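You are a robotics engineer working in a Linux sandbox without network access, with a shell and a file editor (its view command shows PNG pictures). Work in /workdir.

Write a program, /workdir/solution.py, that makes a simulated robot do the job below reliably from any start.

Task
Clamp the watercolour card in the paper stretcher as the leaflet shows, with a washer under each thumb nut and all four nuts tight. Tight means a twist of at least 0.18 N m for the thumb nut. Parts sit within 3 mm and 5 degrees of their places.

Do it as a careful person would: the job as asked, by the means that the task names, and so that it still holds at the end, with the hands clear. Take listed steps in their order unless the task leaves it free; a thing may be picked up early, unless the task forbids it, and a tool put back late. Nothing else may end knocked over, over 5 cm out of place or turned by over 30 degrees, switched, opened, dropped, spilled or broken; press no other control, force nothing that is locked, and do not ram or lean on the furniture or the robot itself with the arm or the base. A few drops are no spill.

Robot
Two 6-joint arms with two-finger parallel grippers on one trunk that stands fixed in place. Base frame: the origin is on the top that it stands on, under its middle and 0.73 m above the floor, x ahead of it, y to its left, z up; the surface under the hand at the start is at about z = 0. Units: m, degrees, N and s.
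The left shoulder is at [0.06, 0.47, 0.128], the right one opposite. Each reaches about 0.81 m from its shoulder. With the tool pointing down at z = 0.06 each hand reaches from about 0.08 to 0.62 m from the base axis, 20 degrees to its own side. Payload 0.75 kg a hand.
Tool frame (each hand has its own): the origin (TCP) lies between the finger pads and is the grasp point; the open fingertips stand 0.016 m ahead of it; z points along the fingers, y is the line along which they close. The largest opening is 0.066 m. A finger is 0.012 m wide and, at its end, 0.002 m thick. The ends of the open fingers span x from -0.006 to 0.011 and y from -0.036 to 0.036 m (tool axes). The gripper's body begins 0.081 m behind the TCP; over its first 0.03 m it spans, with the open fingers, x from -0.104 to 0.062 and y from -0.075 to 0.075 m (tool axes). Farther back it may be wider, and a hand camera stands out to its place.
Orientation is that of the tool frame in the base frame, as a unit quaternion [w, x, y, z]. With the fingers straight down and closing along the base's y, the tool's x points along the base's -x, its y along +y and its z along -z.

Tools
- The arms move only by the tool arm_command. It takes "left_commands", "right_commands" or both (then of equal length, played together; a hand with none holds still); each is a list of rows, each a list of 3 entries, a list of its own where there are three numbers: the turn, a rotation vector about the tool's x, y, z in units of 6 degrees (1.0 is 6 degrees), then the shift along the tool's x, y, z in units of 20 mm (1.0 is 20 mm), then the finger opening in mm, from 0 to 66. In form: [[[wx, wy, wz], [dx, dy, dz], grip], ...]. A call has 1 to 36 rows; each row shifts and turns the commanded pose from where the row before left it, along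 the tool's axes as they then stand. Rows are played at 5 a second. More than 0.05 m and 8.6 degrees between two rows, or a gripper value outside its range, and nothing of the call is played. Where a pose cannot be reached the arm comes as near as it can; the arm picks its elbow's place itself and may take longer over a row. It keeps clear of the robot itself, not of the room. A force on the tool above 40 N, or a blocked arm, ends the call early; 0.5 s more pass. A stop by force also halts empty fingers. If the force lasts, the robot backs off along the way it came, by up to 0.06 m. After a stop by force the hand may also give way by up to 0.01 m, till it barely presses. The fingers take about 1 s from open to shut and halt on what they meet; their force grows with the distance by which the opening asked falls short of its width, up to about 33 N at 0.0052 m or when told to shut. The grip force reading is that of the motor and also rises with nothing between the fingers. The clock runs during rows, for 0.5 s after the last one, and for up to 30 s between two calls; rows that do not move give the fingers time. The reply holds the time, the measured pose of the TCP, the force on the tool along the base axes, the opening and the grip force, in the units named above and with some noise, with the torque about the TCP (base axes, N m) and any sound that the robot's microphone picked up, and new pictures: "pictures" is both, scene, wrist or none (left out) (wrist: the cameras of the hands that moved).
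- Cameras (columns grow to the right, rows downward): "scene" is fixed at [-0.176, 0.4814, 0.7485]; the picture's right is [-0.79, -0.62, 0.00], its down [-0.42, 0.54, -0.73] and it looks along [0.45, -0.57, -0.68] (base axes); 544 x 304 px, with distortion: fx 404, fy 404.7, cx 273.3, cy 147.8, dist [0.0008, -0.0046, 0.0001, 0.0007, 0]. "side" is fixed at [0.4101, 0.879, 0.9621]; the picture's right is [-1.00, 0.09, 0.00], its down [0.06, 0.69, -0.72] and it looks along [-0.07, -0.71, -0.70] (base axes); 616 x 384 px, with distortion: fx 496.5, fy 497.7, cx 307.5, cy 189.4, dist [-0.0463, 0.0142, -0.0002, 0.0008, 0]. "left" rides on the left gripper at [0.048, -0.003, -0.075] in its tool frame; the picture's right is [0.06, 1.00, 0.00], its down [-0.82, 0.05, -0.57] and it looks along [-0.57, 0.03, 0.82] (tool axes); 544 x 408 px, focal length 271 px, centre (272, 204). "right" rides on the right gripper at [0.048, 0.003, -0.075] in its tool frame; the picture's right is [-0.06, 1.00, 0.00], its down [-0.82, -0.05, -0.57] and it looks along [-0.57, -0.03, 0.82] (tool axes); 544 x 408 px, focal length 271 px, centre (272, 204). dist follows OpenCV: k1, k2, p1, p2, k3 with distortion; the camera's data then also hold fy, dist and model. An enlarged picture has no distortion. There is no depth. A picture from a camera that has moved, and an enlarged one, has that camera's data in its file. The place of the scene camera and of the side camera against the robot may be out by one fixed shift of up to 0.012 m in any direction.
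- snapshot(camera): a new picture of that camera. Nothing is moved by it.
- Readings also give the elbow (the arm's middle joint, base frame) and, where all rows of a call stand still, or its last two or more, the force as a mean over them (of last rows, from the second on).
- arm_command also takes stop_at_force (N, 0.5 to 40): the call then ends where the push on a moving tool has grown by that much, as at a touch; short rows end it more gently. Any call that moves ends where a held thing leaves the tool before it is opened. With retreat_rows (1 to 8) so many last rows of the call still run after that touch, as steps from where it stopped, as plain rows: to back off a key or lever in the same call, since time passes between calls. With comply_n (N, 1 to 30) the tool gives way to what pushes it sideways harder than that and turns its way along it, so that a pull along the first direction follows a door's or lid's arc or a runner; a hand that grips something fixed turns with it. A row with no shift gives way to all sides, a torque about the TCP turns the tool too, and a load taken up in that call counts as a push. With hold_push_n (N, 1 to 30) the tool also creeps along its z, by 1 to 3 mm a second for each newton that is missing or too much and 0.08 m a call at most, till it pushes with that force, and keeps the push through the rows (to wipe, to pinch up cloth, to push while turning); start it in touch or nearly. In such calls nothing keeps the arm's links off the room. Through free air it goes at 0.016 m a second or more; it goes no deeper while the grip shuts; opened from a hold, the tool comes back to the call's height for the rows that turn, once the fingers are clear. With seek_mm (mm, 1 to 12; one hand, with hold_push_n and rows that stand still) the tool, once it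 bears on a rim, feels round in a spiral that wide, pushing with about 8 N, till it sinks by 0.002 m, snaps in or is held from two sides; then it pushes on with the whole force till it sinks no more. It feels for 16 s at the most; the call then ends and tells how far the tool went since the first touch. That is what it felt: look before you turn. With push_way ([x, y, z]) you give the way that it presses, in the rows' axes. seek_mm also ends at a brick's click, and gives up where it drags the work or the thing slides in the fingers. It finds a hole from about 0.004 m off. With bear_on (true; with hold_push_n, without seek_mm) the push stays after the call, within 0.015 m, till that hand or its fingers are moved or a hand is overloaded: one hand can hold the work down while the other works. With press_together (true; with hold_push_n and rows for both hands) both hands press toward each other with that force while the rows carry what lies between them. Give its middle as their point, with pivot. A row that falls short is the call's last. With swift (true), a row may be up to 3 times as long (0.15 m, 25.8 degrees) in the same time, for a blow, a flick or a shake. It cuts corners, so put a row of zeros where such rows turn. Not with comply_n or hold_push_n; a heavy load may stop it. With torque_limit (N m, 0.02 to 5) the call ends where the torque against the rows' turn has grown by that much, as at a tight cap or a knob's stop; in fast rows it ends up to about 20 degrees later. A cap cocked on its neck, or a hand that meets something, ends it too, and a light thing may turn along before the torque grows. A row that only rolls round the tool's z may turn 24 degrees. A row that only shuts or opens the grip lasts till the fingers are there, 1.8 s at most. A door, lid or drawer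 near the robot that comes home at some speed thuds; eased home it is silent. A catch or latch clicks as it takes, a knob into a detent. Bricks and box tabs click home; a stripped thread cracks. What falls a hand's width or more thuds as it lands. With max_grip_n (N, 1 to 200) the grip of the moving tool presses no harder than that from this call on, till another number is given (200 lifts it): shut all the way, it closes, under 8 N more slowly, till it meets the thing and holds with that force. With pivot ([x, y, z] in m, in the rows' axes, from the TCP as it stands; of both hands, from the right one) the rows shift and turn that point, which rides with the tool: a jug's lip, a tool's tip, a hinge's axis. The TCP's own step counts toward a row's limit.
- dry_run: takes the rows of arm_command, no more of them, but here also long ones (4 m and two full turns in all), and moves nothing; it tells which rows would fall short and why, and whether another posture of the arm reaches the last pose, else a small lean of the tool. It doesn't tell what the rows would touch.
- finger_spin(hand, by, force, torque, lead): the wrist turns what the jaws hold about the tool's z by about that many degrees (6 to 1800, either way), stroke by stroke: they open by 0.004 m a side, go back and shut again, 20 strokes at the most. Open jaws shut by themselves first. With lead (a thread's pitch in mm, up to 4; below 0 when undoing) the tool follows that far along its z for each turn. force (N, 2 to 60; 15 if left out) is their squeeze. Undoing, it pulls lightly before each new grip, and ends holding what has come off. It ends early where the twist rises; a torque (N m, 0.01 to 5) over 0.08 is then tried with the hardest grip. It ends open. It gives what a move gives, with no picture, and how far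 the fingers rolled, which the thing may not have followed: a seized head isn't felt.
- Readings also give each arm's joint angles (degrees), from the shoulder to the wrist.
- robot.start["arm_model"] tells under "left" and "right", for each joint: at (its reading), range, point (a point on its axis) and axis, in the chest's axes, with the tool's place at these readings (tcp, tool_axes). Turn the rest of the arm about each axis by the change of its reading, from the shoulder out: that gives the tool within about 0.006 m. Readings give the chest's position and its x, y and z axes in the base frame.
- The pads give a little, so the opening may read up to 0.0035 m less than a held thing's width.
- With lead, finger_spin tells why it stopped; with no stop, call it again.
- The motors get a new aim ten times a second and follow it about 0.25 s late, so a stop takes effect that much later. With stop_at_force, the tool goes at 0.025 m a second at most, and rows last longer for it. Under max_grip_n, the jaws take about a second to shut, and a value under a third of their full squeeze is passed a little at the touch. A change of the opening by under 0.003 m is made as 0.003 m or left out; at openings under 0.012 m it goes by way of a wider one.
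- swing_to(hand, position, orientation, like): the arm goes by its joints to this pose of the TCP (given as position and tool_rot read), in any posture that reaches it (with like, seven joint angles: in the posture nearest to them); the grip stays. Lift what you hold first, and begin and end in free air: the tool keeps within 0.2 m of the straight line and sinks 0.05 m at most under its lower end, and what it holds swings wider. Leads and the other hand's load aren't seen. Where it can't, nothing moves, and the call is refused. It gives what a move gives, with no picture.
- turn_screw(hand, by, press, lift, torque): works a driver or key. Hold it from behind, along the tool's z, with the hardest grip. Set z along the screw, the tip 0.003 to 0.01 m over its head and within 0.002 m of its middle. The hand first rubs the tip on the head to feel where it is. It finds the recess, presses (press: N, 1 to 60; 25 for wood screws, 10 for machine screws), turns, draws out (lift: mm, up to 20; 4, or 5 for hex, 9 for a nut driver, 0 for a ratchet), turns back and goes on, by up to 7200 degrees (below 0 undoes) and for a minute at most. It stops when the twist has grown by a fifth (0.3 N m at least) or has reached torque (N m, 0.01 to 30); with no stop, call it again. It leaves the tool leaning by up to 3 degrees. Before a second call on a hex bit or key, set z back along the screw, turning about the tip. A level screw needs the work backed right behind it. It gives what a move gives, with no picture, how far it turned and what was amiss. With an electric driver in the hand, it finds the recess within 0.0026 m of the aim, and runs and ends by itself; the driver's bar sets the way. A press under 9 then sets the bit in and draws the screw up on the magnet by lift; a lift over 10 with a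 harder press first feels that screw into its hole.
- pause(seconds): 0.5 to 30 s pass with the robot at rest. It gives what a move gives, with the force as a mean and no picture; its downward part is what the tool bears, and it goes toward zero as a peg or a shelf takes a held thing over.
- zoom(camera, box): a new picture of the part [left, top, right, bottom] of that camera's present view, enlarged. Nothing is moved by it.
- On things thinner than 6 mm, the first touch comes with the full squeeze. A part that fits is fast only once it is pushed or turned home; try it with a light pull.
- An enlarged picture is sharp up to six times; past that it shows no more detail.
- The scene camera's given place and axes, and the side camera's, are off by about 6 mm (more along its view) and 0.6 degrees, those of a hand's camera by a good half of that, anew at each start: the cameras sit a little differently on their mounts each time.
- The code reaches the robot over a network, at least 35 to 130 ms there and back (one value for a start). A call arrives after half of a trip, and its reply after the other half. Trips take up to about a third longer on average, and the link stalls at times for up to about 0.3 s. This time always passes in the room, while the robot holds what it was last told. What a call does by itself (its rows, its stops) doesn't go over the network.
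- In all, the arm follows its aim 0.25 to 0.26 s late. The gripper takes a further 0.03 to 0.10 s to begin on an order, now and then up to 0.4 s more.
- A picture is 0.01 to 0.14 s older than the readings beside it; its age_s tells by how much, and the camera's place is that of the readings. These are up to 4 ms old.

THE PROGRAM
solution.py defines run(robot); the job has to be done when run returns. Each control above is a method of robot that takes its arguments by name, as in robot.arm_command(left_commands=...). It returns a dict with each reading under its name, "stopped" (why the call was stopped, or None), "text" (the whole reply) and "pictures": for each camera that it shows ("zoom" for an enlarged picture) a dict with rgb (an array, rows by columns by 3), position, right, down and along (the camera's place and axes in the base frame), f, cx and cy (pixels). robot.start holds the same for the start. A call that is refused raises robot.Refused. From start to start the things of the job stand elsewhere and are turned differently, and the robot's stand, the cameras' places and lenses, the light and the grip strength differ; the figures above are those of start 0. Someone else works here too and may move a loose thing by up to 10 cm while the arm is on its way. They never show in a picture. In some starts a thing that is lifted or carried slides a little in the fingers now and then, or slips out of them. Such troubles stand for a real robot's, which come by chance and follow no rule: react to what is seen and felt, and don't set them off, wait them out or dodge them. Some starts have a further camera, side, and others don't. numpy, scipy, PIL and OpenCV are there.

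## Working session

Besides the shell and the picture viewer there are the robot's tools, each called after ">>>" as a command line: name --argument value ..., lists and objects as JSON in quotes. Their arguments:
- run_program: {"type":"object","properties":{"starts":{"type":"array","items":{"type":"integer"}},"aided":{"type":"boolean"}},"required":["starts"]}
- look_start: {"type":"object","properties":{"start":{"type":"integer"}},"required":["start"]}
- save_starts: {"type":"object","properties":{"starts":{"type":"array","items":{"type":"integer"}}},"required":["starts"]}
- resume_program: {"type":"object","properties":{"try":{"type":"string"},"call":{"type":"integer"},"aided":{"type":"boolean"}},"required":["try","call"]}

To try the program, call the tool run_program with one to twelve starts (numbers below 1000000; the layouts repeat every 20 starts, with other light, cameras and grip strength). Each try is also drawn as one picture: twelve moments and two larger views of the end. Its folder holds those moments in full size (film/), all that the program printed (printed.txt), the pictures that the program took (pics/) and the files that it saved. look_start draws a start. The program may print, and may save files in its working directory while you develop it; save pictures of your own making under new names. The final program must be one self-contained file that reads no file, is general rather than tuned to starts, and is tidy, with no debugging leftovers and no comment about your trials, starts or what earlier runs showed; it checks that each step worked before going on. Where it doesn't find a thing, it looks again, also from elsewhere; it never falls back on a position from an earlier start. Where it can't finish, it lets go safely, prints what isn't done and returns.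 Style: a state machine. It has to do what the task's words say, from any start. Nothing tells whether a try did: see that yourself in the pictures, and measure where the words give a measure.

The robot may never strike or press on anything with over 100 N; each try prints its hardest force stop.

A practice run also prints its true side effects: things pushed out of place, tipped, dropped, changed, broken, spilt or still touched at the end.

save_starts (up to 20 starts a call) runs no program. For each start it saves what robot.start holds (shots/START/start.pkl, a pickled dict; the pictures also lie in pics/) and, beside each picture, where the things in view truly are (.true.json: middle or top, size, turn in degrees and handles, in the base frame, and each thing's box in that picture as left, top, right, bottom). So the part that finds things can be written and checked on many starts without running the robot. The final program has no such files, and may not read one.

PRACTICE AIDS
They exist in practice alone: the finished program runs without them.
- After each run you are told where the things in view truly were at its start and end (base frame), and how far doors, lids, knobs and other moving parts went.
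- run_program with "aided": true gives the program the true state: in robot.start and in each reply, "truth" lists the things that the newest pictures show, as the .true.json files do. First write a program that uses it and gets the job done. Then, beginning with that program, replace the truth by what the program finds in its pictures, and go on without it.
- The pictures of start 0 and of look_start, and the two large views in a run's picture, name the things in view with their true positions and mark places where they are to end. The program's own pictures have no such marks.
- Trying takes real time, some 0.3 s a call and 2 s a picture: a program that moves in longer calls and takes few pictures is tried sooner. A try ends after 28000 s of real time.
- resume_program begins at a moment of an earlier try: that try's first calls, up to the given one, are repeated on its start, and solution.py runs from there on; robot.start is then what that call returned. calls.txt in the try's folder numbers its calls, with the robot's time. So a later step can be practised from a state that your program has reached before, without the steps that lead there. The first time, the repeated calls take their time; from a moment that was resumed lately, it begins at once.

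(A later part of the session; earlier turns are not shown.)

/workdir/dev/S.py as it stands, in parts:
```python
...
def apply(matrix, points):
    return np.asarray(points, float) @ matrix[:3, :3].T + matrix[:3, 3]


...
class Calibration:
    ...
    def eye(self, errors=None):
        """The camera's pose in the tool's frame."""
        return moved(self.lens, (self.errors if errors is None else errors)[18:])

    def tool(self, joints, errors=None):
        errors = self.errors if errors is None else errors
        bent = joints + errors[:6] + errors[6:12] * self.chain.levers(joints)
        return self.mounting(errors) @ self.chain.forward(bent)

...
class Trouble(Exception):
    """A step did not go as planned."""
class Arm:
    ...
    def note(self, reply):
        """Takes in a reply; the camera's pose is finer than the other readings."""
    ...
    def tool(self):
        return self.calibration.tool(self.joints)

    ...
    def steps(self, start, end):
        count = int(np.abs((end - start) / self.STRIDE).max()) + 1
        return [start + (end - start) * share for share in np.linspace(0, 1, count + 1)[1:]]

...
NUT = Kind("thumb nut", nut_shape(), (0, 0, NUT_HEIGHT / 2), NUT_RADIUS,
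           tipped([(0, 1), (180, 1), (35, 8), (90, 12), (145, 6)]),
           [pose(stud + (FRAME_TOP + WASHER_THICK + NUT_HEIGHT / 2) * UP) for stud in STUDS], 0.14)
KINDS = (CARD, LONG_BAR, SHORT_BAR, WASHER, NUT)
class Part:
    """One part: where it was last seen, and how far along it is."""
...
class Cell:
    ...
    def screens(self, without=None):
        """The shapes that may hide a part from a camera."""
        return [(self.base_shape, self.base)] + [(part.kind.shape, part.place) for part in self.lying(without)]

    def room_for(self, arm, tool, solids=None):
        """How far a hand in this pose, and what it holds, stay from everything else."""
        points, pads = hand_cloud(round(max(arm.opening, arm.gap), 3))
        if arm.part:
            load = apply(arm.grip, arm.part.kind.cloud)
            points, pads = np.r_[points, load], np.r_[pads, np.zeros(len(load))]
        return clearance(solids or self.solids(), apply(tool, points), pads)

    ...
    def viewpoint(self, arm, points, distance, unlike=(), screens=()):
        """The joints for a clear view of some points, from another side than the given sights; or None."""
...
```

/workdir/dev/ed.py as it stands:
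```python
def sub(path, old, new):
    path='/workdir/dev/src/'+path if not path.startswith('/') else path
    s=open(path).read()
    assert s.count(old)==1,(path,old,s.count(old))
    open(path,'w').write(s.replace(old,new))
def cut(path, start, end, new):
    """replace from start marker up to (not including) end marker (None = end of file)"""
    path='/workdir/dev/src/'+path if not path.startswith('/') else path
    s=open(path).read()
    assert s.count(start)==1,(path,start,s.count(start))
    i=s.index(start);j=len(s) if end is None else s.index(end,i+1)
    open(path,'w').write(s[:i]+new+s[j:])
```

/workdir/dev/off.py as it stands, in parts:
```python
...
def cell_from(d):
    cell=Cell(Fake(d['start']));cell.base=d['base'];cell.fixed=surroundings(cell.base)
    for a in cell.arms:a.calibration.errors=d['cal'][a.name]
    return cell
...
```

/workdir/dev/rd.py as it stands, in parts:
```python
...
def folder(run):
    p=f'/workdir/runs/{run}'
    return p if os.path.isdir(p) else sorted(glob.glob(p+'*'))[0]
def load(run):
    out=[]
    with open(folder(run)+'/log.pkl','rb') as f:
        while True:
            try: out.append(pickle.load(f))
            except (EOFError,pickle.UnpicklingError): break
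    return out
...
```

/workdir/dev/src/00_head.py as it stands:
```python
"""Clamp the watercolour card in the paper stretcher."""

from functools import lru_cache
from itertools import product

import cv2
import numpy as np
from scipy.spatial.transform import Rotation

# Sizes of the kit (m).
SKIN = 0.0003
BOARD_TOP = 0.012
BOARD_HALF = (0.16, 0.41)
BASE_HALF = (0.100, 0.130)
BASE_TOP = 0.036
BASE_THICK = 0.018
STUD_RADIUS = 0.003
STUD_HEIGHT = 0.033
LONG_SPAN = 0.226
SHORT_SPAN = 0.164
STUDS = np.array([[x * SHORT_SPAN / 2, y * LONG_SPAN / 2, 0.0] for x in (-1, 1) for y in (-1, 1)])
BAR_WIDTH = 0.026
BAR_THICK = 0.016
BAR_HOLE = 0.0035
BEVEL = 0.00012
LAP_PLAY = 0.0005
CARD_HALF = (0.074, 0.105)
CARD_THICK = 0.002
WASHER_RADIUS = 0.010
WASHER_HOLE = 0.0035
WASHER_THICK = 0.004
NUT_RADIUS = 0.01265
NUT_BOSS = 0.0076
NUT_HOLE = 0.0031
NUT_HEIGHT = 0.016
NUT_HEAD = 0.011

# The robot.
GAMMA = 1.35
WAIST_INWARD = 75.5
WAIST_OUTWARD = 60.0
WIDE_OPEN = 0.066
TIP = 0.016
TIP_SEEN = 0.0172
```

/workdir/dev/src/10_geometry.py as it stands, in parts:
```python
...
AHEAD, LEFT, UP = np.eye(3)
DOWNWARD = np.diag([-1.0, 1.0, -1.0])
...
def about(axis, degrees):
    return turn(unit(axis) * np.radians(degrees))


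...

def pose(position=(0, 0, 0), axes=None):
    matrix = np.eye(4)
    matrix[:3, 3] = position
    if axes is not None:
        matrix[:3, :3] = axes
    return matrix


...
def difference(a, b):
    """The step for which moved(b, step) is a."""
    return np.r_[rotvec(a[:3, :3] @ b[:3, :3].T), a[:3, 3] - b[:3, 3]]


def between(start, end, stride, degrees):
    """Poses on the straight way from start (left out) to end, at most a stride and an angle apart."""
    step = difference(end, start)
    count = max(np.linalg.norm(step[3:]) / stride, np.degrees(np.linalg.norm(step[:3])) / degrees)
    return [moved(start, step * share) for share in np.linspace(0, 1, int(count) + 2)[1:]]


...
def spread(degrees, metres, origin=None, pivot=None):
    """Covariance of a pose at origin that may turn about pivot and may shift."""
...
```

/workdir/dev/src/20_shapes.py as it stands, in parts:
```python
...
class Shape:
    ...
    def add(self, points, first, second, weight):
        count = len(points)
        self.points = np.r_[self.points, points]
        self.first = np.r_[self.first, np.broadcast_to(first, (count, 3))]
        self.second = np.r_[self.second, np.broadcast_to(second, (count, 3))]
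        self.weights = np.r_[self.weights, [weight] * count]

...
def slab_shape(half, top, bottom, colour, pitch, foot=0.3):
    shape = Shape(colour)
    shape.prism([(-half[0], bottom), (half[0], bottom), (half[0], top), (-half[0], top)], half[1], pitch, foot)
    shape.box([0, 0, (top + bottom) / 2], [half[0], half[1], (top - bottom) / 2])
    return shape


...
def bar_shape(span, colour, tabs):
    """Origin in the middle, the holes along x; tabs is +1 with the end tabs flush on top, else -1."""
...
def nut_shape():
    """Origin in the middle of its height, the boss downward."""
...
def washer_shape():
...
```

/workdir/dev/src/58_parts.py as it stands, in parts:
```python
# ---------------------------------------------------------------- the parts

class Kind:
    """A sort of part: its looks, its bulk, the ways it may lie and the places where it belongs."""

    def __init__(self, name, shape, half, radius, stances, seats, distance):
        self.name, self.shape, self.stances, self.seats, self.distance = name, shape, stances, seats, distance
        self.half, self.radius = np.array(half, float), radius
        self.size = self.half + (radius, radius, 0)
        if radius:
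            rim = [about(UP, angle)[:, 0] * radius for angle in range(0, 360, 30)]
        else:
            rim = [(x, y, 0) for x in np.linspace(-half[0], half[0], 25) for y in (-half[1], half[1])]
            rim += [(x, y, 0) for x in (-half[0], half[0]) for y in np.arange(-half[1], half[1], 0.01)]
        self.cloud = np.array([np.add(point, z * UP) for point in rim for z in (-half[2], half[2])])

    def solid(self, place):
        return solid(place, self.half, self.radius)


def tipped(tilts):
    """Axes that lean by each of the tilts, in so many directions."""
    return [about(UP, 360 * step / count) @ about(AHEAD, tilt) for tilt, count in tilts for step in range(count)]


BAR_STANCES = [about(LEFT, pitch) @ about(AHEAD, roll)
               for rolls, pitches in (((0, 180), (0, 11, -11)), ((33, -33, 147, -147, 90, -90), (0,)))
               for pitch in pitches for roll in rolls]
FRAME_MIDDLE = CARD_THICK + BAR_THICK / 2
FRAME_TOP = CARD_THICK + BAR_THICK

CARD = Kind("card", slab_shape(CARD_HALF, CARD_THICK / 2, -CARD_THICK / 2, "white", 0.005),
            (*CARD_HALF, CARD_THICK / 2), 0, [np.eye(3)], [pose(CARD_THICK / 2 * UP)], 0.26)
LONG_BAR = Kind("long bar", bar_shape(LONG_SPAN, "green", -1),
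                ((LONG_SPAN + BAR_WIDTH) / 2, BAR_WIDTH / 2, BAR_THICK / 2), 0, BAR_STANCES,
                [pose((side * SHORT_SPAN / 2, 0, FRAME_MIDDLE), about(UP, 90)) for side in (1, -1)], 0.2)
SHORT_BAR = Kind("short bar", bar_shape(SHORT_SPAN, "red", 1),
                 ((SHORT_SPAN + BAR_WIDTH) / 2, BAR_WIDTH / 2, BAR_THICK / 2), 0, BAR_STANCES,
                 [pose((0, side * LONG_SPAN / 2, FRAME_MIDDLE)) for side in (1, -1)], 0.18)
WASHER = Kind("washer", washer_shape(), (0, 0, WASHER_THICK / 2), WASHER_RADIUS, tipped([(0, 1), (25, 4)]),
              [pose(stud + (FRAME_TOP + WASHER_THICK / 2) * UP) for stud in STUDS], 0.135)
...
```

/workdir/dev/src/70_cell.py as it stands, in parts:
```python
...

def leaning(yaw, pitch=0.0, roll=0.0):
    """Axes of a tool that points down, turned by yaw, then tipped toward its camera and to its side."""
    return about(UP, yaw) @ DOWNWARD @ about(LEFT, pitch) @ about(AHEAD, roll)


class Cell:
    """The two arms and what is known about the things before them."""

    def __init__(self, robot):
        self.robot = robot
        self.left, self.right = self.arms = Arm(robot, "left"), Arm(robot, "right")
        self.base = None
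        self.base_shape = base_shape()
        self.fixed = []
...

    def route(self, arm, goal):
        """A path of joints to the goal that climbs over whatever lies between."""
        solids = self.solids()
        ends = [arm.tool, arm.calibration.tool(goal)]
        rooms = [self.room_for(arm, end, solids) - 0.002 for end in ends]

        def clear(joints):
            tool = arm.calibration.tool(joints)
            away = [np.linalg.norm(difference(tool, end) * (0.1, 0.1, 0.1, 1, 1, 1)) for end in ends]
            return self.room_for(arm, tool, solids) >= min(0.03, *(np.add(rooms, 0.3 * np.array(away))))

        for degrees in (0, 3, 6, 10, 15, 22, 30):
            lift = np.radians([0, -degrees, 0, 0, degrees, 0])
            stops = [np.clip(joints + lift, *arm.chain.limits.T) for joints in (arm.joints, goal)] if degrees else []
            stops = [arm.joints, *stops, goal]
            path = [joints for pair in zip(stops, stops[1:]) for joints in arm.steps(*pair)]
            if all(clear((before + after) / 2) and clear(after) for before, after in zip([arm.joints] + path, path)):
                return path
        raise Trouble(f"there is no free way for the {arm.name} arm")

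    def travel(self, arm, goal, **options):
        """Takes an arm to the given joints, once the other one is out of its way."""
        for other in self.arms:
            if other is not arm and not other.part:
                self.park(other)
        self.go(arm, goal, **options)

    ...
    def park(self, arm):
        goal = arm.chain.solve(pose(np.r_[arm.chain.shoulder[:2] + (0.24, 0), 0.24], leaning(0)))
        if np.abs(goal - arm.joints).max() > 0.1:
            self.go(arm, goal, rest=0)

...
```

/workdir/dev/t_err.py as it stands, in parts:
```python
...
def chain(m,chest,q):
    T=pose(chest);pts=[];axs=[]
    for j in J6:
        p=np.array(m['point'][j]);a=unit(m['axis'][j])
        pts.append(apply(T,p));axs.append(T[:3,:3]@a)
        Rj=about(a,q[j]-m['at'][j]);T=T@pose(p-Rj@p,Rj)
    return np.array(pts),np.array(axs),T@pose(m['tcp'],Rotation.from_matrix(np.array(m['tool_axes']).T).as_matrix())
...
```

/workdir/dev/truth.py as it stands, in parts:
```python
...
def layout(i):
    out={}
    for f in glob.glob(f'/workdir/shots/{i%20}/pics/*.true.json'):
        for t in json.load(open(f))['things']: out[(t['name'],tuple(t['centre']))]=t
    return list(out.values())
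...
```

```bash
cd /workdir && cat dev/x5.py dev/dbg.py dev/off.py dev/viz.py dev/truth.py dev/build.py dev/ed.py
```

```text
import sys; sys.path.insert(0,'/workdir/dev')
from dbg import *
import truth
NAME={'card':'watercolour card','long bar':'long clamp bar','short bar':'short clamp bar','washer':'washer','thumb nut':'thumb nut'}
def run(robot):
    robot=Log(robot);K=truth.start_number();t0=time.time()
    cell=Cell(robot);st=robot.start
    fixed=[View(st['pictures'][c],white_gains(st['pictures'][c]['rgb'])) for c in('scene','side') if c in st['pictures']]
    cell.base=find_base(fixed+[a.view() for a in cell.arms]);cell.fixed=surroundings(cell.base)
    W=cell.base@inverse(pose([0.36,truth.yb(K),BASE_TOP]))
    views=[];data=[]
    for a in cell.arms:
        shots=cell.calibrate(a)
        say(a.name,shots is not None,np.array([a.calibration.miss(s) for s in a.sightings]),time.time()-t0)
        views+=[a.view(s) for s in shots or []]
    eyes=Lookout(cell);n=robot.n;eyes.survey(views);say('survey calls',robot.n-n,time.time()-t0)
    def report(p,tag):
        T=[t for t in truth.layout(K) if t['name']==NAME[p.kind.name]]
        q=apply(inverse(W),p.place[:3,3]);t=min(T,key=lambda t:np.linalg.norm(q-t['centre']))
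        say(tag,p.kind.name,1000*(q-t['centre']),'tilt %.0f/%d'%(angle_between(p.place[:3,2],UP),t['tilt']),robot.n)
    for p in cell.parts: report(p,'S')
    pickle.dump(dict(W=W,base=cell.base,K=K,cal={a.name:a.calibration.errors for a in cell.arms},start=st,parts=[(p.kind.name,p.place) for p in cell.parts]),open('data.pkl','wb'))
    for p in sorted(cell.parts,key=lambda p:p.place[1,3]):
        a=cell.left if p.place[1,3]>0 else cell.right
        try: eyes.inspect(a,p);report(p,'I')
        except Trouble as e: say('TROUBLE',e)
    say('time',time.time()-t0,a.reply['time_s'])
"""dev helpers used inside experiments"""
import pickle,sys,time,numpy as np,cv2
np.set_printoptions(precision=2,suppress=True,linewidth=220)
class Log:
    """logs calls without the rgb arrays (they are in pics/)"""
    def __init__(s,robot,name='log.pkl'):
        s.r=robot;s.start=robot.start;s.Refused=robot.Refused;s.n=0
        s.f=open(name,'wb');pickle.dump(('start',{},dict(robot.start)),s.f);s.f.flush()
    def __getattr__(s,name):
        fn=getattr(s.r,name)
        def call(**k):
            out=fn(**k);s.n+=1
            o=dict(out)
            if o.get('pictures'): o['pictures']={c:{**{a:b for a,b in p.items() if a!='rgb'},'png':cv2.imencode('.png',np.asarray(p['rgb']),[cv2.IMWRITE_PNG_COMPRESSION,1])[1]} for c,p in o['pictures'].items()}
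            pickle.dump((name,k,o),s.f);s.f.flush()
            return out
        return call
_f=None
def say(*a):
    global _f
    if _f is None:_f=open('out.txt','w')
    print(*a,file=_f,flush=True)
def mm(d): return np.r_[np.degrees(d[:3]),1000*d[3:]]
def extra(o): return [l for l in o['text'].split('\n') if not l.startswith(('left_','right_','chest','time_s')) and 'joints allow' not in l]
"""offline helpers: rebuild shots from a run folder"""
import sys,pickle,time,glob; sys.path.insert(0,'/workdir/dev')
from S import *; import S; from rd import load,folder; from viz import *; from mont import mont; from dbg import mm; import truth
np.set_printoptions(precision=2,suppress=True,linewidth=220)
class Fake:
    def __init__(s,start): s.start=start
def with_rgb(run,i,o):
    d=folder(run)
    for c,p in (o.get('pictures') or {}).items():
        if 'png' in p: p['rgb']=cv2.imdecode(p['png'],1)
        if 'rgb' not in p: p['rgb']=cv2.imread(f'{d}/pics/{i:03d}_{c}.png')[...,::-1].copy()
    return o
def shot_of(arm,run,L,i):
    arm.note(with_rgb(run,i,L[i][2]));return arm.shot()
def cell_from(d):
    cell=Cell(Fake(d['start']));cell.base=d['base'];cell.fixed=surroundings(cell.base)
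    for a in cell.arms:a.calibration.errors=d['cal'][a.name]
    return cell
def save(ims,cols,w=None): mont(ims,cols,'/workdir/dev/m.png',w)
import cv2,numpy as np,S
def canvas(view,scale=1,gamma=1.0):
    im=np.clip(view.image[...,::-1],0,255)
    im=(255*(im/255)**gamma).astype(np.uint8)
    if scale!=1: im=cv2.resize(im,None,fx=scale,fy=scale,interpolation=cv2.INTER_CUBIC)
    return np.ascontiguousarray(im)
def draw(im,view,shape,T,col=(0,255,255),scale=1,r=0):
    pts=shape.edges(S.apply(S.inverse(T),view.camera[:3,3]))[0]
    dots(im,view,S.apply(T,pts),col,scale,r)
def dots(im,view,P,col=(0,255,255),scale=1,r=0):
    for u in view.project(np.atleast_2d(P)):
        if np.abs(u).max()<3000:
            u=(u+0.5)*scale-0.5
            cv2.circle(im,(int(round(u[0])),int(round(u[1]))),r,col,-1)
def label(im,t,y=14):
    cv2.putText(im,t,(3,y),0,0.45,(0,0,0),3);cv2.putText(im,t,(3,y),0,0.45,(255,255,255),1)
import json,glob,os,re
def layout(i):
    out={}
    for f in glob.glob(f'/workdir/shots/{i%20}/pics/*.true.json'):
        for t in json.load(open(f))['things']: out[(t['name'],tuple(t['centre']))]=t
    return list(out.values())
def yb(i): return round([t for t in layout(i) if t['name']=='watercolour card'][0]['centre'][1]-0.28,4)
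def start_number(): return int(re.search(r'start(\d+)',os.getcwd()).group(1))
"""build.py [extra.py ...]: dev/src/*.py (+ extras) -> dev/S.py and solution.py"""
import glob,sys
src=''.join(open(f).read() for f in sorted(glob.glob('/workdir/dev/src/*.py')))
src=src.rstrip('\n')+'\n'
open('/workdir/dev/S.py','w').write(src)
if '--lib' not in sys.argv:
    open('/workdir/solution.py','w').write(src+''.join('\n\n'+open(f).read() for f in sys.argv[1:]))
def sub(path, old, new):
    path='/workdir/dev/src/'+path if not path.startswith('/') else path
    s=open(path).read()
    assert s.count(old)==1,(path,old,s.count(old))
    open(path,'w').write(s.replace(old,new))
def cut(path, start, end, new):
    """replace from start marker up to (not including) end marker (None = end of file)"""
    path='/workdir/dev/src/'+path if not path.startswith('/') else path
    s=open(path).read()
    assert s.count(start)==1,(path,start,s.count(start))
    i=s.index(start);j=len(s) if end is None else s.index(end,i+1)
    open(path,'w').write(s[:i]+new+s[j:])
```

View /workdir/start0/pics/000_scene.png

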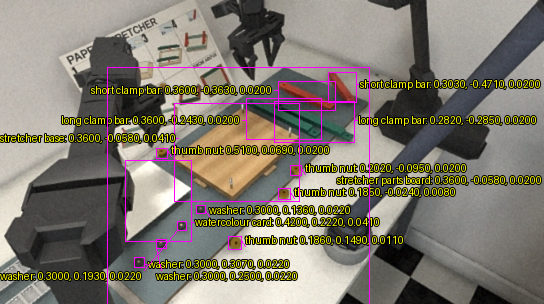

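View /workdir/start0/pics/000_side.png

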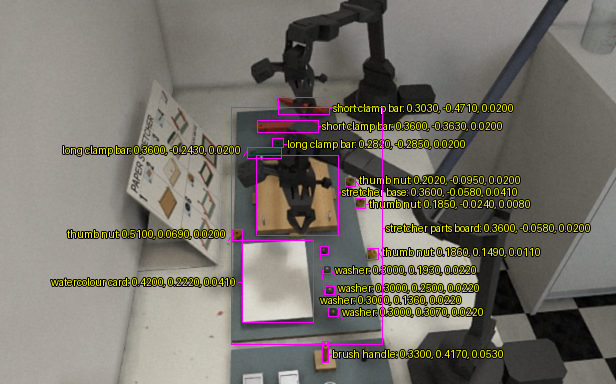

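```bash
cd /workdir && cat dev/rd.py dev/mont.py; ls runs/013_start11; cat > dev/t_lay.py <<'E'
import sys; sys.path.insert(0,'/workdir/dev')
import truth,numpy as np
for k in range(20):
    yb=truth.yb(k);L=truth.layout(k)
    s=f'{k} yb{yb:.3f} '
    for nm,ab in (('long clamp bar','L'),('short clamp bar','S'),('thumb nut','N')):
        for t in L:
            if t['name']==nm: s+=f"{ab}({t['centre'][0]*1000:.0f},{t['centre'][1]*1000:.0f},{t['centre'][2]*1000:.0f} y{t.get('turn',t.get('yaw',0)):.0f} t{t['tilt']}) "
    print(s)
print(truth.layout(0)[0])
E
python3 dev/t_lay.py
```

```text
import pickle,os,glob
def folder(run):
    p=f'/workdir/runs/{run}'
    return p if os.path.isdir(p) else sorted(glob.glob(p+'*'))[0]
def load(run):
    out=[]
    with open(folder(run)+'/log.pkl','rb') as f:
        while True:
            try: out.append(pickle.load(f))
            except (EOFError,pickle.UnpicklingError): break
    return out
def extra(o):
    return [l for l in o['text'].split('\n') if not (l.startswith(('left_','right_','chest','time_s')))]
import sys,cv2,numpy as np
def mont(ims,cols,out,w=None):
    ims=[cv2.imread(i) if isinstance(i,str) else i for i in ims]
    if w: ims=[cv2.resize(i,(w,int(i.shape[0]*w/i.shape[1])),interpolation=cv2.INTER_AREA if w<i.shape[1] else cv2.INTER_CUBIC) for i in ims]
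    H=max(i.shape[0] for i in ims);W=max(i.shape[1] for i in ims)
    rows=(len(ims)+cols-1)//cols
    M=np.zeros((rows*H,cols*W,3),np.uint8)
    for k,i in enumerate(ims):
        M[k//cols*H:k//cols*H+i.shape[0],k%cols*W:k%cols*W+i.shape[1]]=i
    cv2.imwrite(out,M)
if __name__=='__main__':
    mont(sys.argv[4:],int(sys.argv[2]),sys.argv[1],int(sys.argv[3]) or None)
calls.txt
data.pkl
film
film.png
log.pkl
out.txt
pics
printed.txt
solution.py
0 yb-0.058 L(360,-243,20 y0 t0) L(282,-285,20 y-179 t0) S(360,-363,20 y0 t0) S(303,-471,20 y139 t12) N(185,-24,8 y-5 t0) N(186,149,11 y-155 t47) N(202,-95,20 y50 t0) N(510,69,20 y65 t0) 
1 yb-0.108 L(360,-293,20 y0 t0) L(422,-532,14 y179 t34) S(314,-395,20 y-170 t0) S(360,-473,20 y0 t0) N(154,93,8 y13 t0) N(184,128,12 y-91 t90) N(156,247,8 y20 t0) N(186,-199,12 y-80 t90) 
2 yb-0.058 L(360,-243,20 y0 t0) L(360,-303,20 y0 t0) S(360,-363,20 y0 t0) S(333,-484,18 y108 t8) N(435,103,20 y-85 t0) N(190,300,12 y138 t55) N(180,222,8 y-142 t0) N(189,-82,12 y-118 t54) 
3 yb-0.058 L(360,-243,20 y0 t0) L(360,-303,20 y0 t0) S(360,-363,20 y0 t0) S(354,-438,20 y6 t0) N(171,274,8 y37 t0) N(221,-26,20 y-147 t0) N(149,168,8 y-117 t0) N(468,103,20 y119 t0) 
4 yb-0.158 L(341,-351,20 y-170 t0) L(207,-158,20 y-97 t0) S(443,-464,20 y170 t0) S(283,-559,20 y93 t0) N(169,166,8 y-8 t0) N(145,122,8 y-102 t0) N(508,-120,20 y-125 t0) N(503,-47,20 y-82 t0) 
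5 yb-0.108 L(360,-293,20 y0 t0) L(360,-353,20 y0 t0) S(360,-413,20 y0 t0) S(388,-521,20 y42 t12) N(209,133,20 y-47 t0) N(155,41,8 y69 t0) N(179,-33,8 y162 t0) N(229,-6,20 y48 t0) 
6 yb-0.058 L(360,-243,20 y0 t0) L(310,-295,20 y-177 t0) S(303,-356,20 y6 t0) S(382,-466,20 y-161 t0) N(141,158,8 y87 t0) N(513,103,20 y-143 t0) N(176,241,8 y35 t0) N(208,-76,20 y141 t0) 
7 yb-0.058 L(408,-235,20 y-5 t0) L(360,-303,20 y0 t0) S(360,-363,20 y0 t0) S(400,-478,18 y40 t11) N(227,-19,20 y-55 t0) N(172,-21,8 y101 t0) N(381,101,20 y-102 t0) N(156,262,8 y-32 t0) 
8 yb-0.058 L(272,-231,20 y173 t0) L(360,-303,20 y0 t0) S(360,-363,20 y0 t0) S(345,-450,20 y10 t0) N(172,86,8 y-28 t0) N(253,191,20 y-29 t0) N(159,255,8 y150 t0) N(160,204,8 y121 t0) 
9 yb-0.108 L(360,-293,20 y0 t0) L(360,-353,20 y0 t0) S(467,-401,20 y-176 t0) S(322,-541,17 y74 t8) N(246,163,20 y5 t0) N(171,272,8 y121 t0) N(184,25,12 y85 t90) N(186,-53,12 y-91 t90) 
10 yb-0.058 L(360,-243,20 y0 t0) L(360,-303,20 y0 t0) S(425,-363,20 y-4 t0) S(414,-501,8 y-180 t0) N(172,53,8 y-5 t0) N(183,119,12 y89 t90) N(144,133,8 y176 t0) N(262,175,20 y-176 t0) 
11 yb-0.108 L(180,-152,10 y93 t179) L(360,-353,20 y0 t0) S(360,-413,20 y0 t0) S(384,-543,14 y170 t31) N(185,259,12 y-86 t90) N(189,177,10 y71 t25) N(504,-30,20 y-74 t0) N(232,56,20 y135 t0) 
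12 yb-0.008 L(360,-193,20 y0 t0) L(360,-253,20 y0 t0) S(360,-313,20 y0 t0) S(307,-428,18 y58 t9) N(240,316,20 y-74 t0) N(178,72,8 y30 t0) N(147,351,8 y162 t0) N(513,274,20 y-2 t0) 
13 yb-0.058 L(316,-257,20 y-179 t0) L(360,-303,20 y0 t0) S(360,-363,20 y0 t0) S(355,-464,20 y-6 t0) N(175,268,8 y100 t0) N(181,311,8 y-16 t0) N(154,191,8 y60 t0) N(187,-102,12 y100 t90) 
14 yb-0.058 L(360,-243,20 y0 t0) L(350,-337,20 y6 t0) S(329,-497,8 y171 t0) S(283,-411,20 y-174 t0) N(217,153,20 y1 t0) N(502,44,20 y-101 t0) N(189,331,10 y-110 t25) N(210,107,20 y150 t0) 
15 yb-0.058 L(409,-489,15 y-171 t13) L(296,-301,20 y-2 t0) S(339,-380,20 y-180 t0) S(360,-423,20 y0 t0) N(493,100,20 y-65 t0) N(159,241,8 y177 t0) N(184,60,8 y80 t0) N(162,175,8 y-144 t180) 
16 yb-0.058 L(360,-243,20 y0 t0) L(360,-303,20 y0 t0) S(360,-363,20 y0 t0) S(331,-500,8 y173 t0) N(242,206,20 y29 t0) N(163,-54,8 y54 t180) N(187,-106,10 y-149 t20) N(212,92,20 y-77 t0) 
17 yb-0.058 L(360,-243,20 y0 t0) L(360,-303,20 y0 t0) S(287,-371,20 y7 t0) S(412,-479,17 y-16 t17) N(214,54,20 y-145 t0) N(181,191,8 y106 t0) N(210,-142,20 y-163 t0) N(217,111,20 y-99 t0) 
18 yb-0.058 L(360,-243,20 y0 t0) L(360,-303,20 y0 t0) S(312,-366,20 y176 t0) S(355,-491,15 y17 t13) N(177,333,8 y17 t0) N(176,226,8 y3 t0) N(189,-49,11 y-173 t28) N(226,21,20 y-149 t0) 
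19 yb-0.108 L(360,-293,20 y0 t0) L(360,-353,20 y0 t0) S(451,-512,20 y90 t0) S(314,-457,20 y2 t0) N(178,146,8 y172 t0) N(216,248,20 y78 t0) N(219,-42,20 y-160 t0) N(141,241,8 y116 t0) 
{'name': 'watercolour card', 'centre': [0.42, 0.222, 0.041], 'size': [0.21, 0.148, 0.002], 'yaw': -90.0, 'tilt': 0, 'foot_top_z': [0.04, 0.042], 'box': [139, 44, 387, 193]}
```

```bash
cd /workdir && python3 dev/build.py --lib && cat > dev/t_route.py <<'E'
from off import *
S.say=print
for run,nm in (('013_start14',(0.2,0.33)),('013_start15',(0.16,0.25))):
    d=pickle.load(open(folder(run)+'/data.pkl','rb'));L=load(run);cell=cell_from(d)
    cell.parts=[Part([k for k in KINDS if k.name==n][0],p) for n,p in d['parts']]
    a=cell.left
    i=len(L)-1 if '14' in run else len(L)-4
    for j in range(i-2,len(L)): print(j,L[j][0],np.array(L[j][2]['left_joint angles']))
    a.note(L[i][2])
    p=min([p for p in cell.parts if p.kind is NUT],key=lambda p:np.linalg.norm(p.place[:2,3]-nm))
    pts=apply(p.place,NUT.cloud)
    sights=[]
    for k in range(2):
        g=cell.viewpoint(a,pts,NUT.distance,sights,cell.screens(p));print(np.degrees(a.joints),np.degrees(g),cell.room_for(a,a.tool),cell.room_for(a,a.calibration.tool(g)))
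        for degrees in (0,10,30):
            lift = np.radians([0, -degrees, 0, 0, degrees, 0])
            stops = [np.clip(joints + lift, *a.chain.limits.T) for joints in (a.joints, g)] if degrees else []
            stops = [a.joints, *stops, g]
            path = [joints for pair in zip(stops, stops[1:]) for joints in a.steps(*pair)]
            print(degrees,np.array([1000*cell.room_for(a,a.calibration.tool(j)) for j in path]).round())
        a.joints=g;sights.append(p.place[:3,3]-(a.tool@a.calibration.eye())[:3,3])
E
cd dev && python3 t_route.py; tail -5 ../runs/013_start12/printed.txt
```

```text
55 arm_command [ 27.5 -11.6   0.  134.2  12.1  47.5 -41.4]
56 arm_command [  27.5    4.2    0.   115.9    8.4   75.7 -157.3]
57 arm_command [  38.7  -12.5    0.   135.8    6.2   72.5 -165.7]
[-38.79  -0.91 124.38  -6.15  72.29 165.58] [-38.97  -1.2  124.96  -6.35  72.62 165.55] 0.0198090702883996 0.018041085769950446
0 [18.]
10 [22. 24. 26. 25. 23. 21. 18.]
30 [22. 24. 26. 32. 43. 56. 70. 84. 98. 99. 86. 72. 58. 44. 33. 25. 23. 21. 18.]
[-38.97  -1.2  124.96  -6.35  72.62 165.55] [-33.24 -20.68 140.23 -15.36  52.96  56.99] 0.018041085769950446 0.02547925480685487
0 [19. 18. 15. 13. 12. 15. 21. 28. 32. 37. 42. 42. 41. 39. 33. 25.]
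10 [21. 23. 25. 25. 27. 30. 34. 38. 43. 47. 52. 56. 61. 61. 55. 50. 45. 40. 33. 31. 29. 25.]
30 [ 21.  23.  25.  33.  44.  58.  72.  86.  99. 101. 103. 106. 108. 107. 103.  99.  95.  90.  86.  82.  78.  74.  71.  69.  67.  58.  50.  43.  38.  35.  33.  31.  29.  25.]
58 arm_command [ 50.3   0.4   0.  120.5  -0.5  44.  -15.6]
59 arm_command [ 70.3 -13.2   0.  125.8 -54.3  59.  -89.1]
60 arm_command [  26.3   32.1    0.    47.4    6.3  110.4 -133.9]
61 arm_command [  41.     9.3    0.   108.7    0.5   75.8 -164.2]
62 arm_command [  30.8    2.4    0.   117.7    2.9   72.5 -155.5]
63 arm_command [ 31.9 -12.7   0.  134.9   5.8  45.1 -38.2]
[-26.08  43.19  36.45  -6.21 110.23 134.14] [-68.13  19.76 101.65  -2.66  71.91 158.21] 0.12336063930871702 0.04089929583147415
0 [132. 136. 128. 120. 112. 104.  95.  87.  80.  74.  67.  66.  71.  65.  57.  48.  41.]
10 [153. 183. 207. 207. 207. 208. 200. 191. 182. 173. 165. 158. 148. 142. 140. 142. 132. 120. 109. 101.  81.  61.  41.]
30 [151. 179. 208. 227. 245. 263. 281. 297. 313. 307. 301. 294. 287. 280. 272. 264. 256. 247. 237. 227. 216. 205. 194. 183. 173. 163. 160. 159. 159. 140. 121. 101.  81.  61.  41.]
[-68.13  19.76 101.65  -2.66  71.91 158.21] [-68.14   4.69 120.56  -7.63  42.47  43.21] 0.04089929583147415 0.0399170167729342
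0 [42. 42. 41. 41. 41. 42. 42. 42. 43. 42. 41. 41. 40. 40. 40. 40. 40.]
10 [ 61.  81. 101.  99.  97.  95.  93.  92.  91.  90.  90.  89.  89.  89.  89.  89.  89.  89.  88.  87.  72.  56.  40.]
30 [ 61.  81. 101. 121. 140. 159. 159. 160. 163. 161. 159. 158. 157. 157. 158. 159. 160. 162. 165. 168. 171. 174. 176. 173. 168. 161. 156. 143. 130. 116. 102.  87.  72.  56.  40.]
    if arm.follow(self.route(arm, goal), **options):
                  ~~~~~~~~~~^^^^^^^^^^^
  File "solution.py", line 1137, in route
    raise Trouble(f"there is no free way for the {arm.name} arm")
<run_path>.Trouble: there is no free way for the right arm
```

```bash
cd /workdir && cat > /tmp/e1.py <<'E'
import sys; sys.path.insert(0,'/workdir/dev')
from ed import *
cut('70_cell.py','    def route(self, arm, goal):','    def travel(','''    def route(self, arm, goal):
        """A path of joints to the goal that climbs over whatever lies between."""
        solids = self.solids()
        ends = [arm.tool, arm.calibration.tool(goal)]
        rooms = np.array([self.room_for(arm, end, solids) - 0.002 for end in ends])

        def clear(joints, wanted):
            tool = arm.calibration.tool(joints)
            away = np.array([np.linalg.norm(difference(tool, end) * (0.1, 0.1, 0.1, 1, 1, 1)) for end in ends])
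            return self.room_for(arm, tool, solids) >= min(wanted, *(rooms + 10 * (wanted - 0.008) * away))

        for wanted, degrees in product((0.03, 0.015, 0.008), (0, 3, 6, 10, 15, 22, 30)):
            lift = np.radians([0, -degrees, 0, 0, degrees, 0])
            stops = [np.clip(joints + lift, *arm.chain.limits.T) for joints in (arm.joints, goal)] if degrees else []
            stops = [arm.joints, *stops, goal]
            path = [joints for pair in zip(stops, stops[1:]) for joints in arm.steps(*pair)]
            if all(clear((before + after) / 2, wanted) and clear(after, wanted)
                   for before, after in zip([arm.joints] + path, path)):
                return path
        raise Trouble(f"there is no free way for the {arm.name} arm")

''')
sub('70_cell.py','''arm.chain.shoulder[:2] + (0.24, 0), 0.24]''','''arm.chain.shoulder[:2] + (0.24, -0.04 * arm.chain.side), 0.24]''')
open('/workdir/dev/src/58_parts.py','w').write('''# ---------------------------------------------------------------- the parts

class Grip:
    """A way to hold a part: its pose in the tool's frame, the width between the pads, and how awkward it is."""

    def __init__(self, axes, point, at, width, cost):
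        self.place = pose(np.subtract(at, axes.T @ point), axes.T)
        self.width, self.cost = width, cost


def depth_for(reach, pitch):
    """How far behind the tips a point is held so that their lower corner reaches this far below it."""
    return (reach - TIP_WIDTH / 2 * abs(np.sin(np.radians(pitch)))) / np.cos(np.radians(pitch))


def bar_grips(span):
    grips = []
    for roll, pitch, offset in product((0, 180, 90, -90), range(-40, 41, 10), np.linspace(-0.28, 0.28, 7) * span):
        width, height = (BAR_THICK, BAR_WIDTH) if roll % 180 else (BAR_WIDTH, BAR_THICK)
        grips.append(Grip(about(AHEAD, roll) @ leaning(0, pitch), offset * AHEAD,
                          (TIP_MIDDLE, 0, TIP - depth_for(height / 2 - 0.0025, pitch)), width,
                          0.15 * abs(pitch) + 200 * abs(offset)))
    return grips


def washer_grips():
    return [Grip(leaning(0, pitch), (0, 0, 0), (TIP_MIDDLE, 0, TIP - depth_for(reach, pitch)), 2 * WASHER_RADIUS,
                 0.5 * abs(pitch) + cost)
            for pitch in range(-24, 25, 4) for reach, cost in ((0.0045, 0), (0.003, 3))]


def nut_grips():
    return [Grip(leaning(0, pitch), (NUT_HEIGHT - NUT_HEAD) / 2 * UP,
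                 (0.001 + 0.002 * abs(np.sin(np.radians(pitch))), 0, TIP - depth), 2 * NUT_RADIUS,
                 0.1 * abs(pitch) + 1500 * (0.0075 - depth))
            for pitch in [*range(-180, 180, 5)] for depth in (0.0075, 0.0055, 0.0035, 0.0015)]


def tipped(tilts):
    """Axes that lean by each of the tilts, in so many directions."""
    return [about(UP, 360 * step / count) @ about(AHEAD, tilt) for tilt, count in tilts for step in range(count)]


class Kind:
    """A sort of part: its looks and its bulk, how it may lie and be held, and where it belongs.

    Its mouths are the lower openings of its holes; its twins are the turns that leave it as it is.
    """

    def __init__(self, name, shape, half, radius, seats, distance, stances, grips=(), mouths=()):
        self.name, self.shape, self.seats, self.distance = name, shape, seats, distance
        self.stances, self.grips, self.mouths = stances, grips, np.array(mouths, float)
        self.half, self.radius = np.array(half, float), radius
        self.size = self.half + (radius, radius, 0)
        self.twins = [pose(axes=about(UP, angle)) for angle in range(0, 360, 15 if radius else 180)]
        if radius:
            rim = [about(UP, angle)[:, 0] * radius for angle in range(0, 360, 30)]
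        else:
            rim = [(x, y, 0) for x in np.linspace(-half[0], half[0], 25) for y in (-half[1], half[1])]
            rim += [(x, y, 0) for x in (-half[0], half[0]) for y in np.arange(-half[1], half[1], 0.01)]
        self.cloud = np.array([np.add(point, z * UP) for point in rim for z in (-half[2], half[2])])

    def solid(self, place):
        return solid(place, self.half, self.radius)


def bar_kind(name, span, colour, tabs, seats, distance):
    stances = [about(LEFT, pitch) @ about(AHEAD, roll)
               for rolls, pitches in (((0, 180), (0, 11, -11)), ((33, -33, 147, -147, 90, -90), (0,)))
               for pitch in pitches for roll in rolls]
    return Kind(name, bar_shape(span, colour, tabs), ((span + BAR_WIDTH) / 2, BAR_WIDTH / 2, BAR_THICK / 2), 0,
                seats, distance, stances, bar_grips(span),
                [(side * span / 2, 0, (tabs - 1) * BAR_THICK / 4) for side in (-1, 1)])


FRAME_MIDDLE = CARD_THICK + BAR_THICK / 2
FRAME_TOP = CARD_THICK + BAR_THICK

CARD = Kind("card", slab_shape(CARD_HALF, CARD_THICK / 2, -CARD_THICK / 2, "white", 0.005),
            (*CARD_HALF, CARD_THICK / 2), 0, [pose(CARD_THICK / 2 * UP)], 0.26, [np.eye(3)])
LONG_BAR = bar_kind("long bar", LONG_SPAN, "green", -1,
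                    [pose((side * SHORT_SPAN / 2, 0, FRAME_MIDDLE), about(UP, 90)) for side in (1, -1)], 0.2)
SHORT_BAR = bar_kind("short bar", SHORT_SPAN, "red", 1,
                     [pose((0, side * LONG_SPAN / 2, FRAME_MIDDLE)) for side in (1, -1)], 0.18)
WASHER = Kind("washer", washer_shape(), (0, 0, WASHER_THICK / 2), WASHER_RADIUS,
              [pose(stud + (FRAME_TOP + WASHER_THICK / 2) * UP) for stud in STUDS], 0.135,
              tipped([(0, 1), (25, 4)]), washer_grips(), [-WASHER_THICK / 2 * UP])
NUT = Kind("thumb nut", nut_shape(), (0, 0, NUT_HEIGHT / 2), NUT_RADIUS,
           [pose(stud + (FRAME_TOP + WASHER_THICK + NUT_HEIGHT / 2) * UP) for stud in STUDS], 0.14,
           tipped([(0, 1), (180, 1), (35, 8), (90, 12), (145, 6)]), nut_grips(), [-NUT_HEIGHT / 2 * UP])
KINDS = (CARD, LONG_BAR, SHORT_BAR, WASHER, NUT)


class Part:
    """One part: where it was last seen, and how far along it is."""

    def __init__(self, kind, place):
        self.kind, self.place = kind, place
        self.covariance = spread(5, 0.004)
        self.seat = None
        self.tight = False


''')
cut('70_cell.py','def leaning(','class Cell:','')
sub('10_geometry.py','def pose(','''def leaning(yaw, pitch=0.0, roll=0.0):
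    """Axes of a tool that points down, turned by yaw, then tipped toward its camera and to its side."""
    return about(UP, yaw) @ DOWNWARD @ about(LEFT, pitch) @ about(AHEAD, roll)


def pose(''')
sub('00_head.py','TIP_SEEN = 0.0172\n','TIP_SEEN = 0.0172\nTIP_WIDTH = 0.010\nTIP_MIDDLE = 0.003\n')
E
python3 /tmp/e1.py && python3 dev/build.py --lib && cd dev && python3 -c "
import time;t=time.time();import S;print(time.time()-t,len(S.NUT.grips),len(S.LONG_BAR.grips))"; cat ../runs/013_start11/calls.txt | head -8
```

```text
0.5042703151702881 288 252
1 2.0 s swing_to
2 5.6 s arm_command
3 6.4 s swing_to
4 11.0 s arm_command
5 14.1 s arm_command
6 17.4 s arm_command
7 21.1 s arm_command
8 24.1 s arm_command
```

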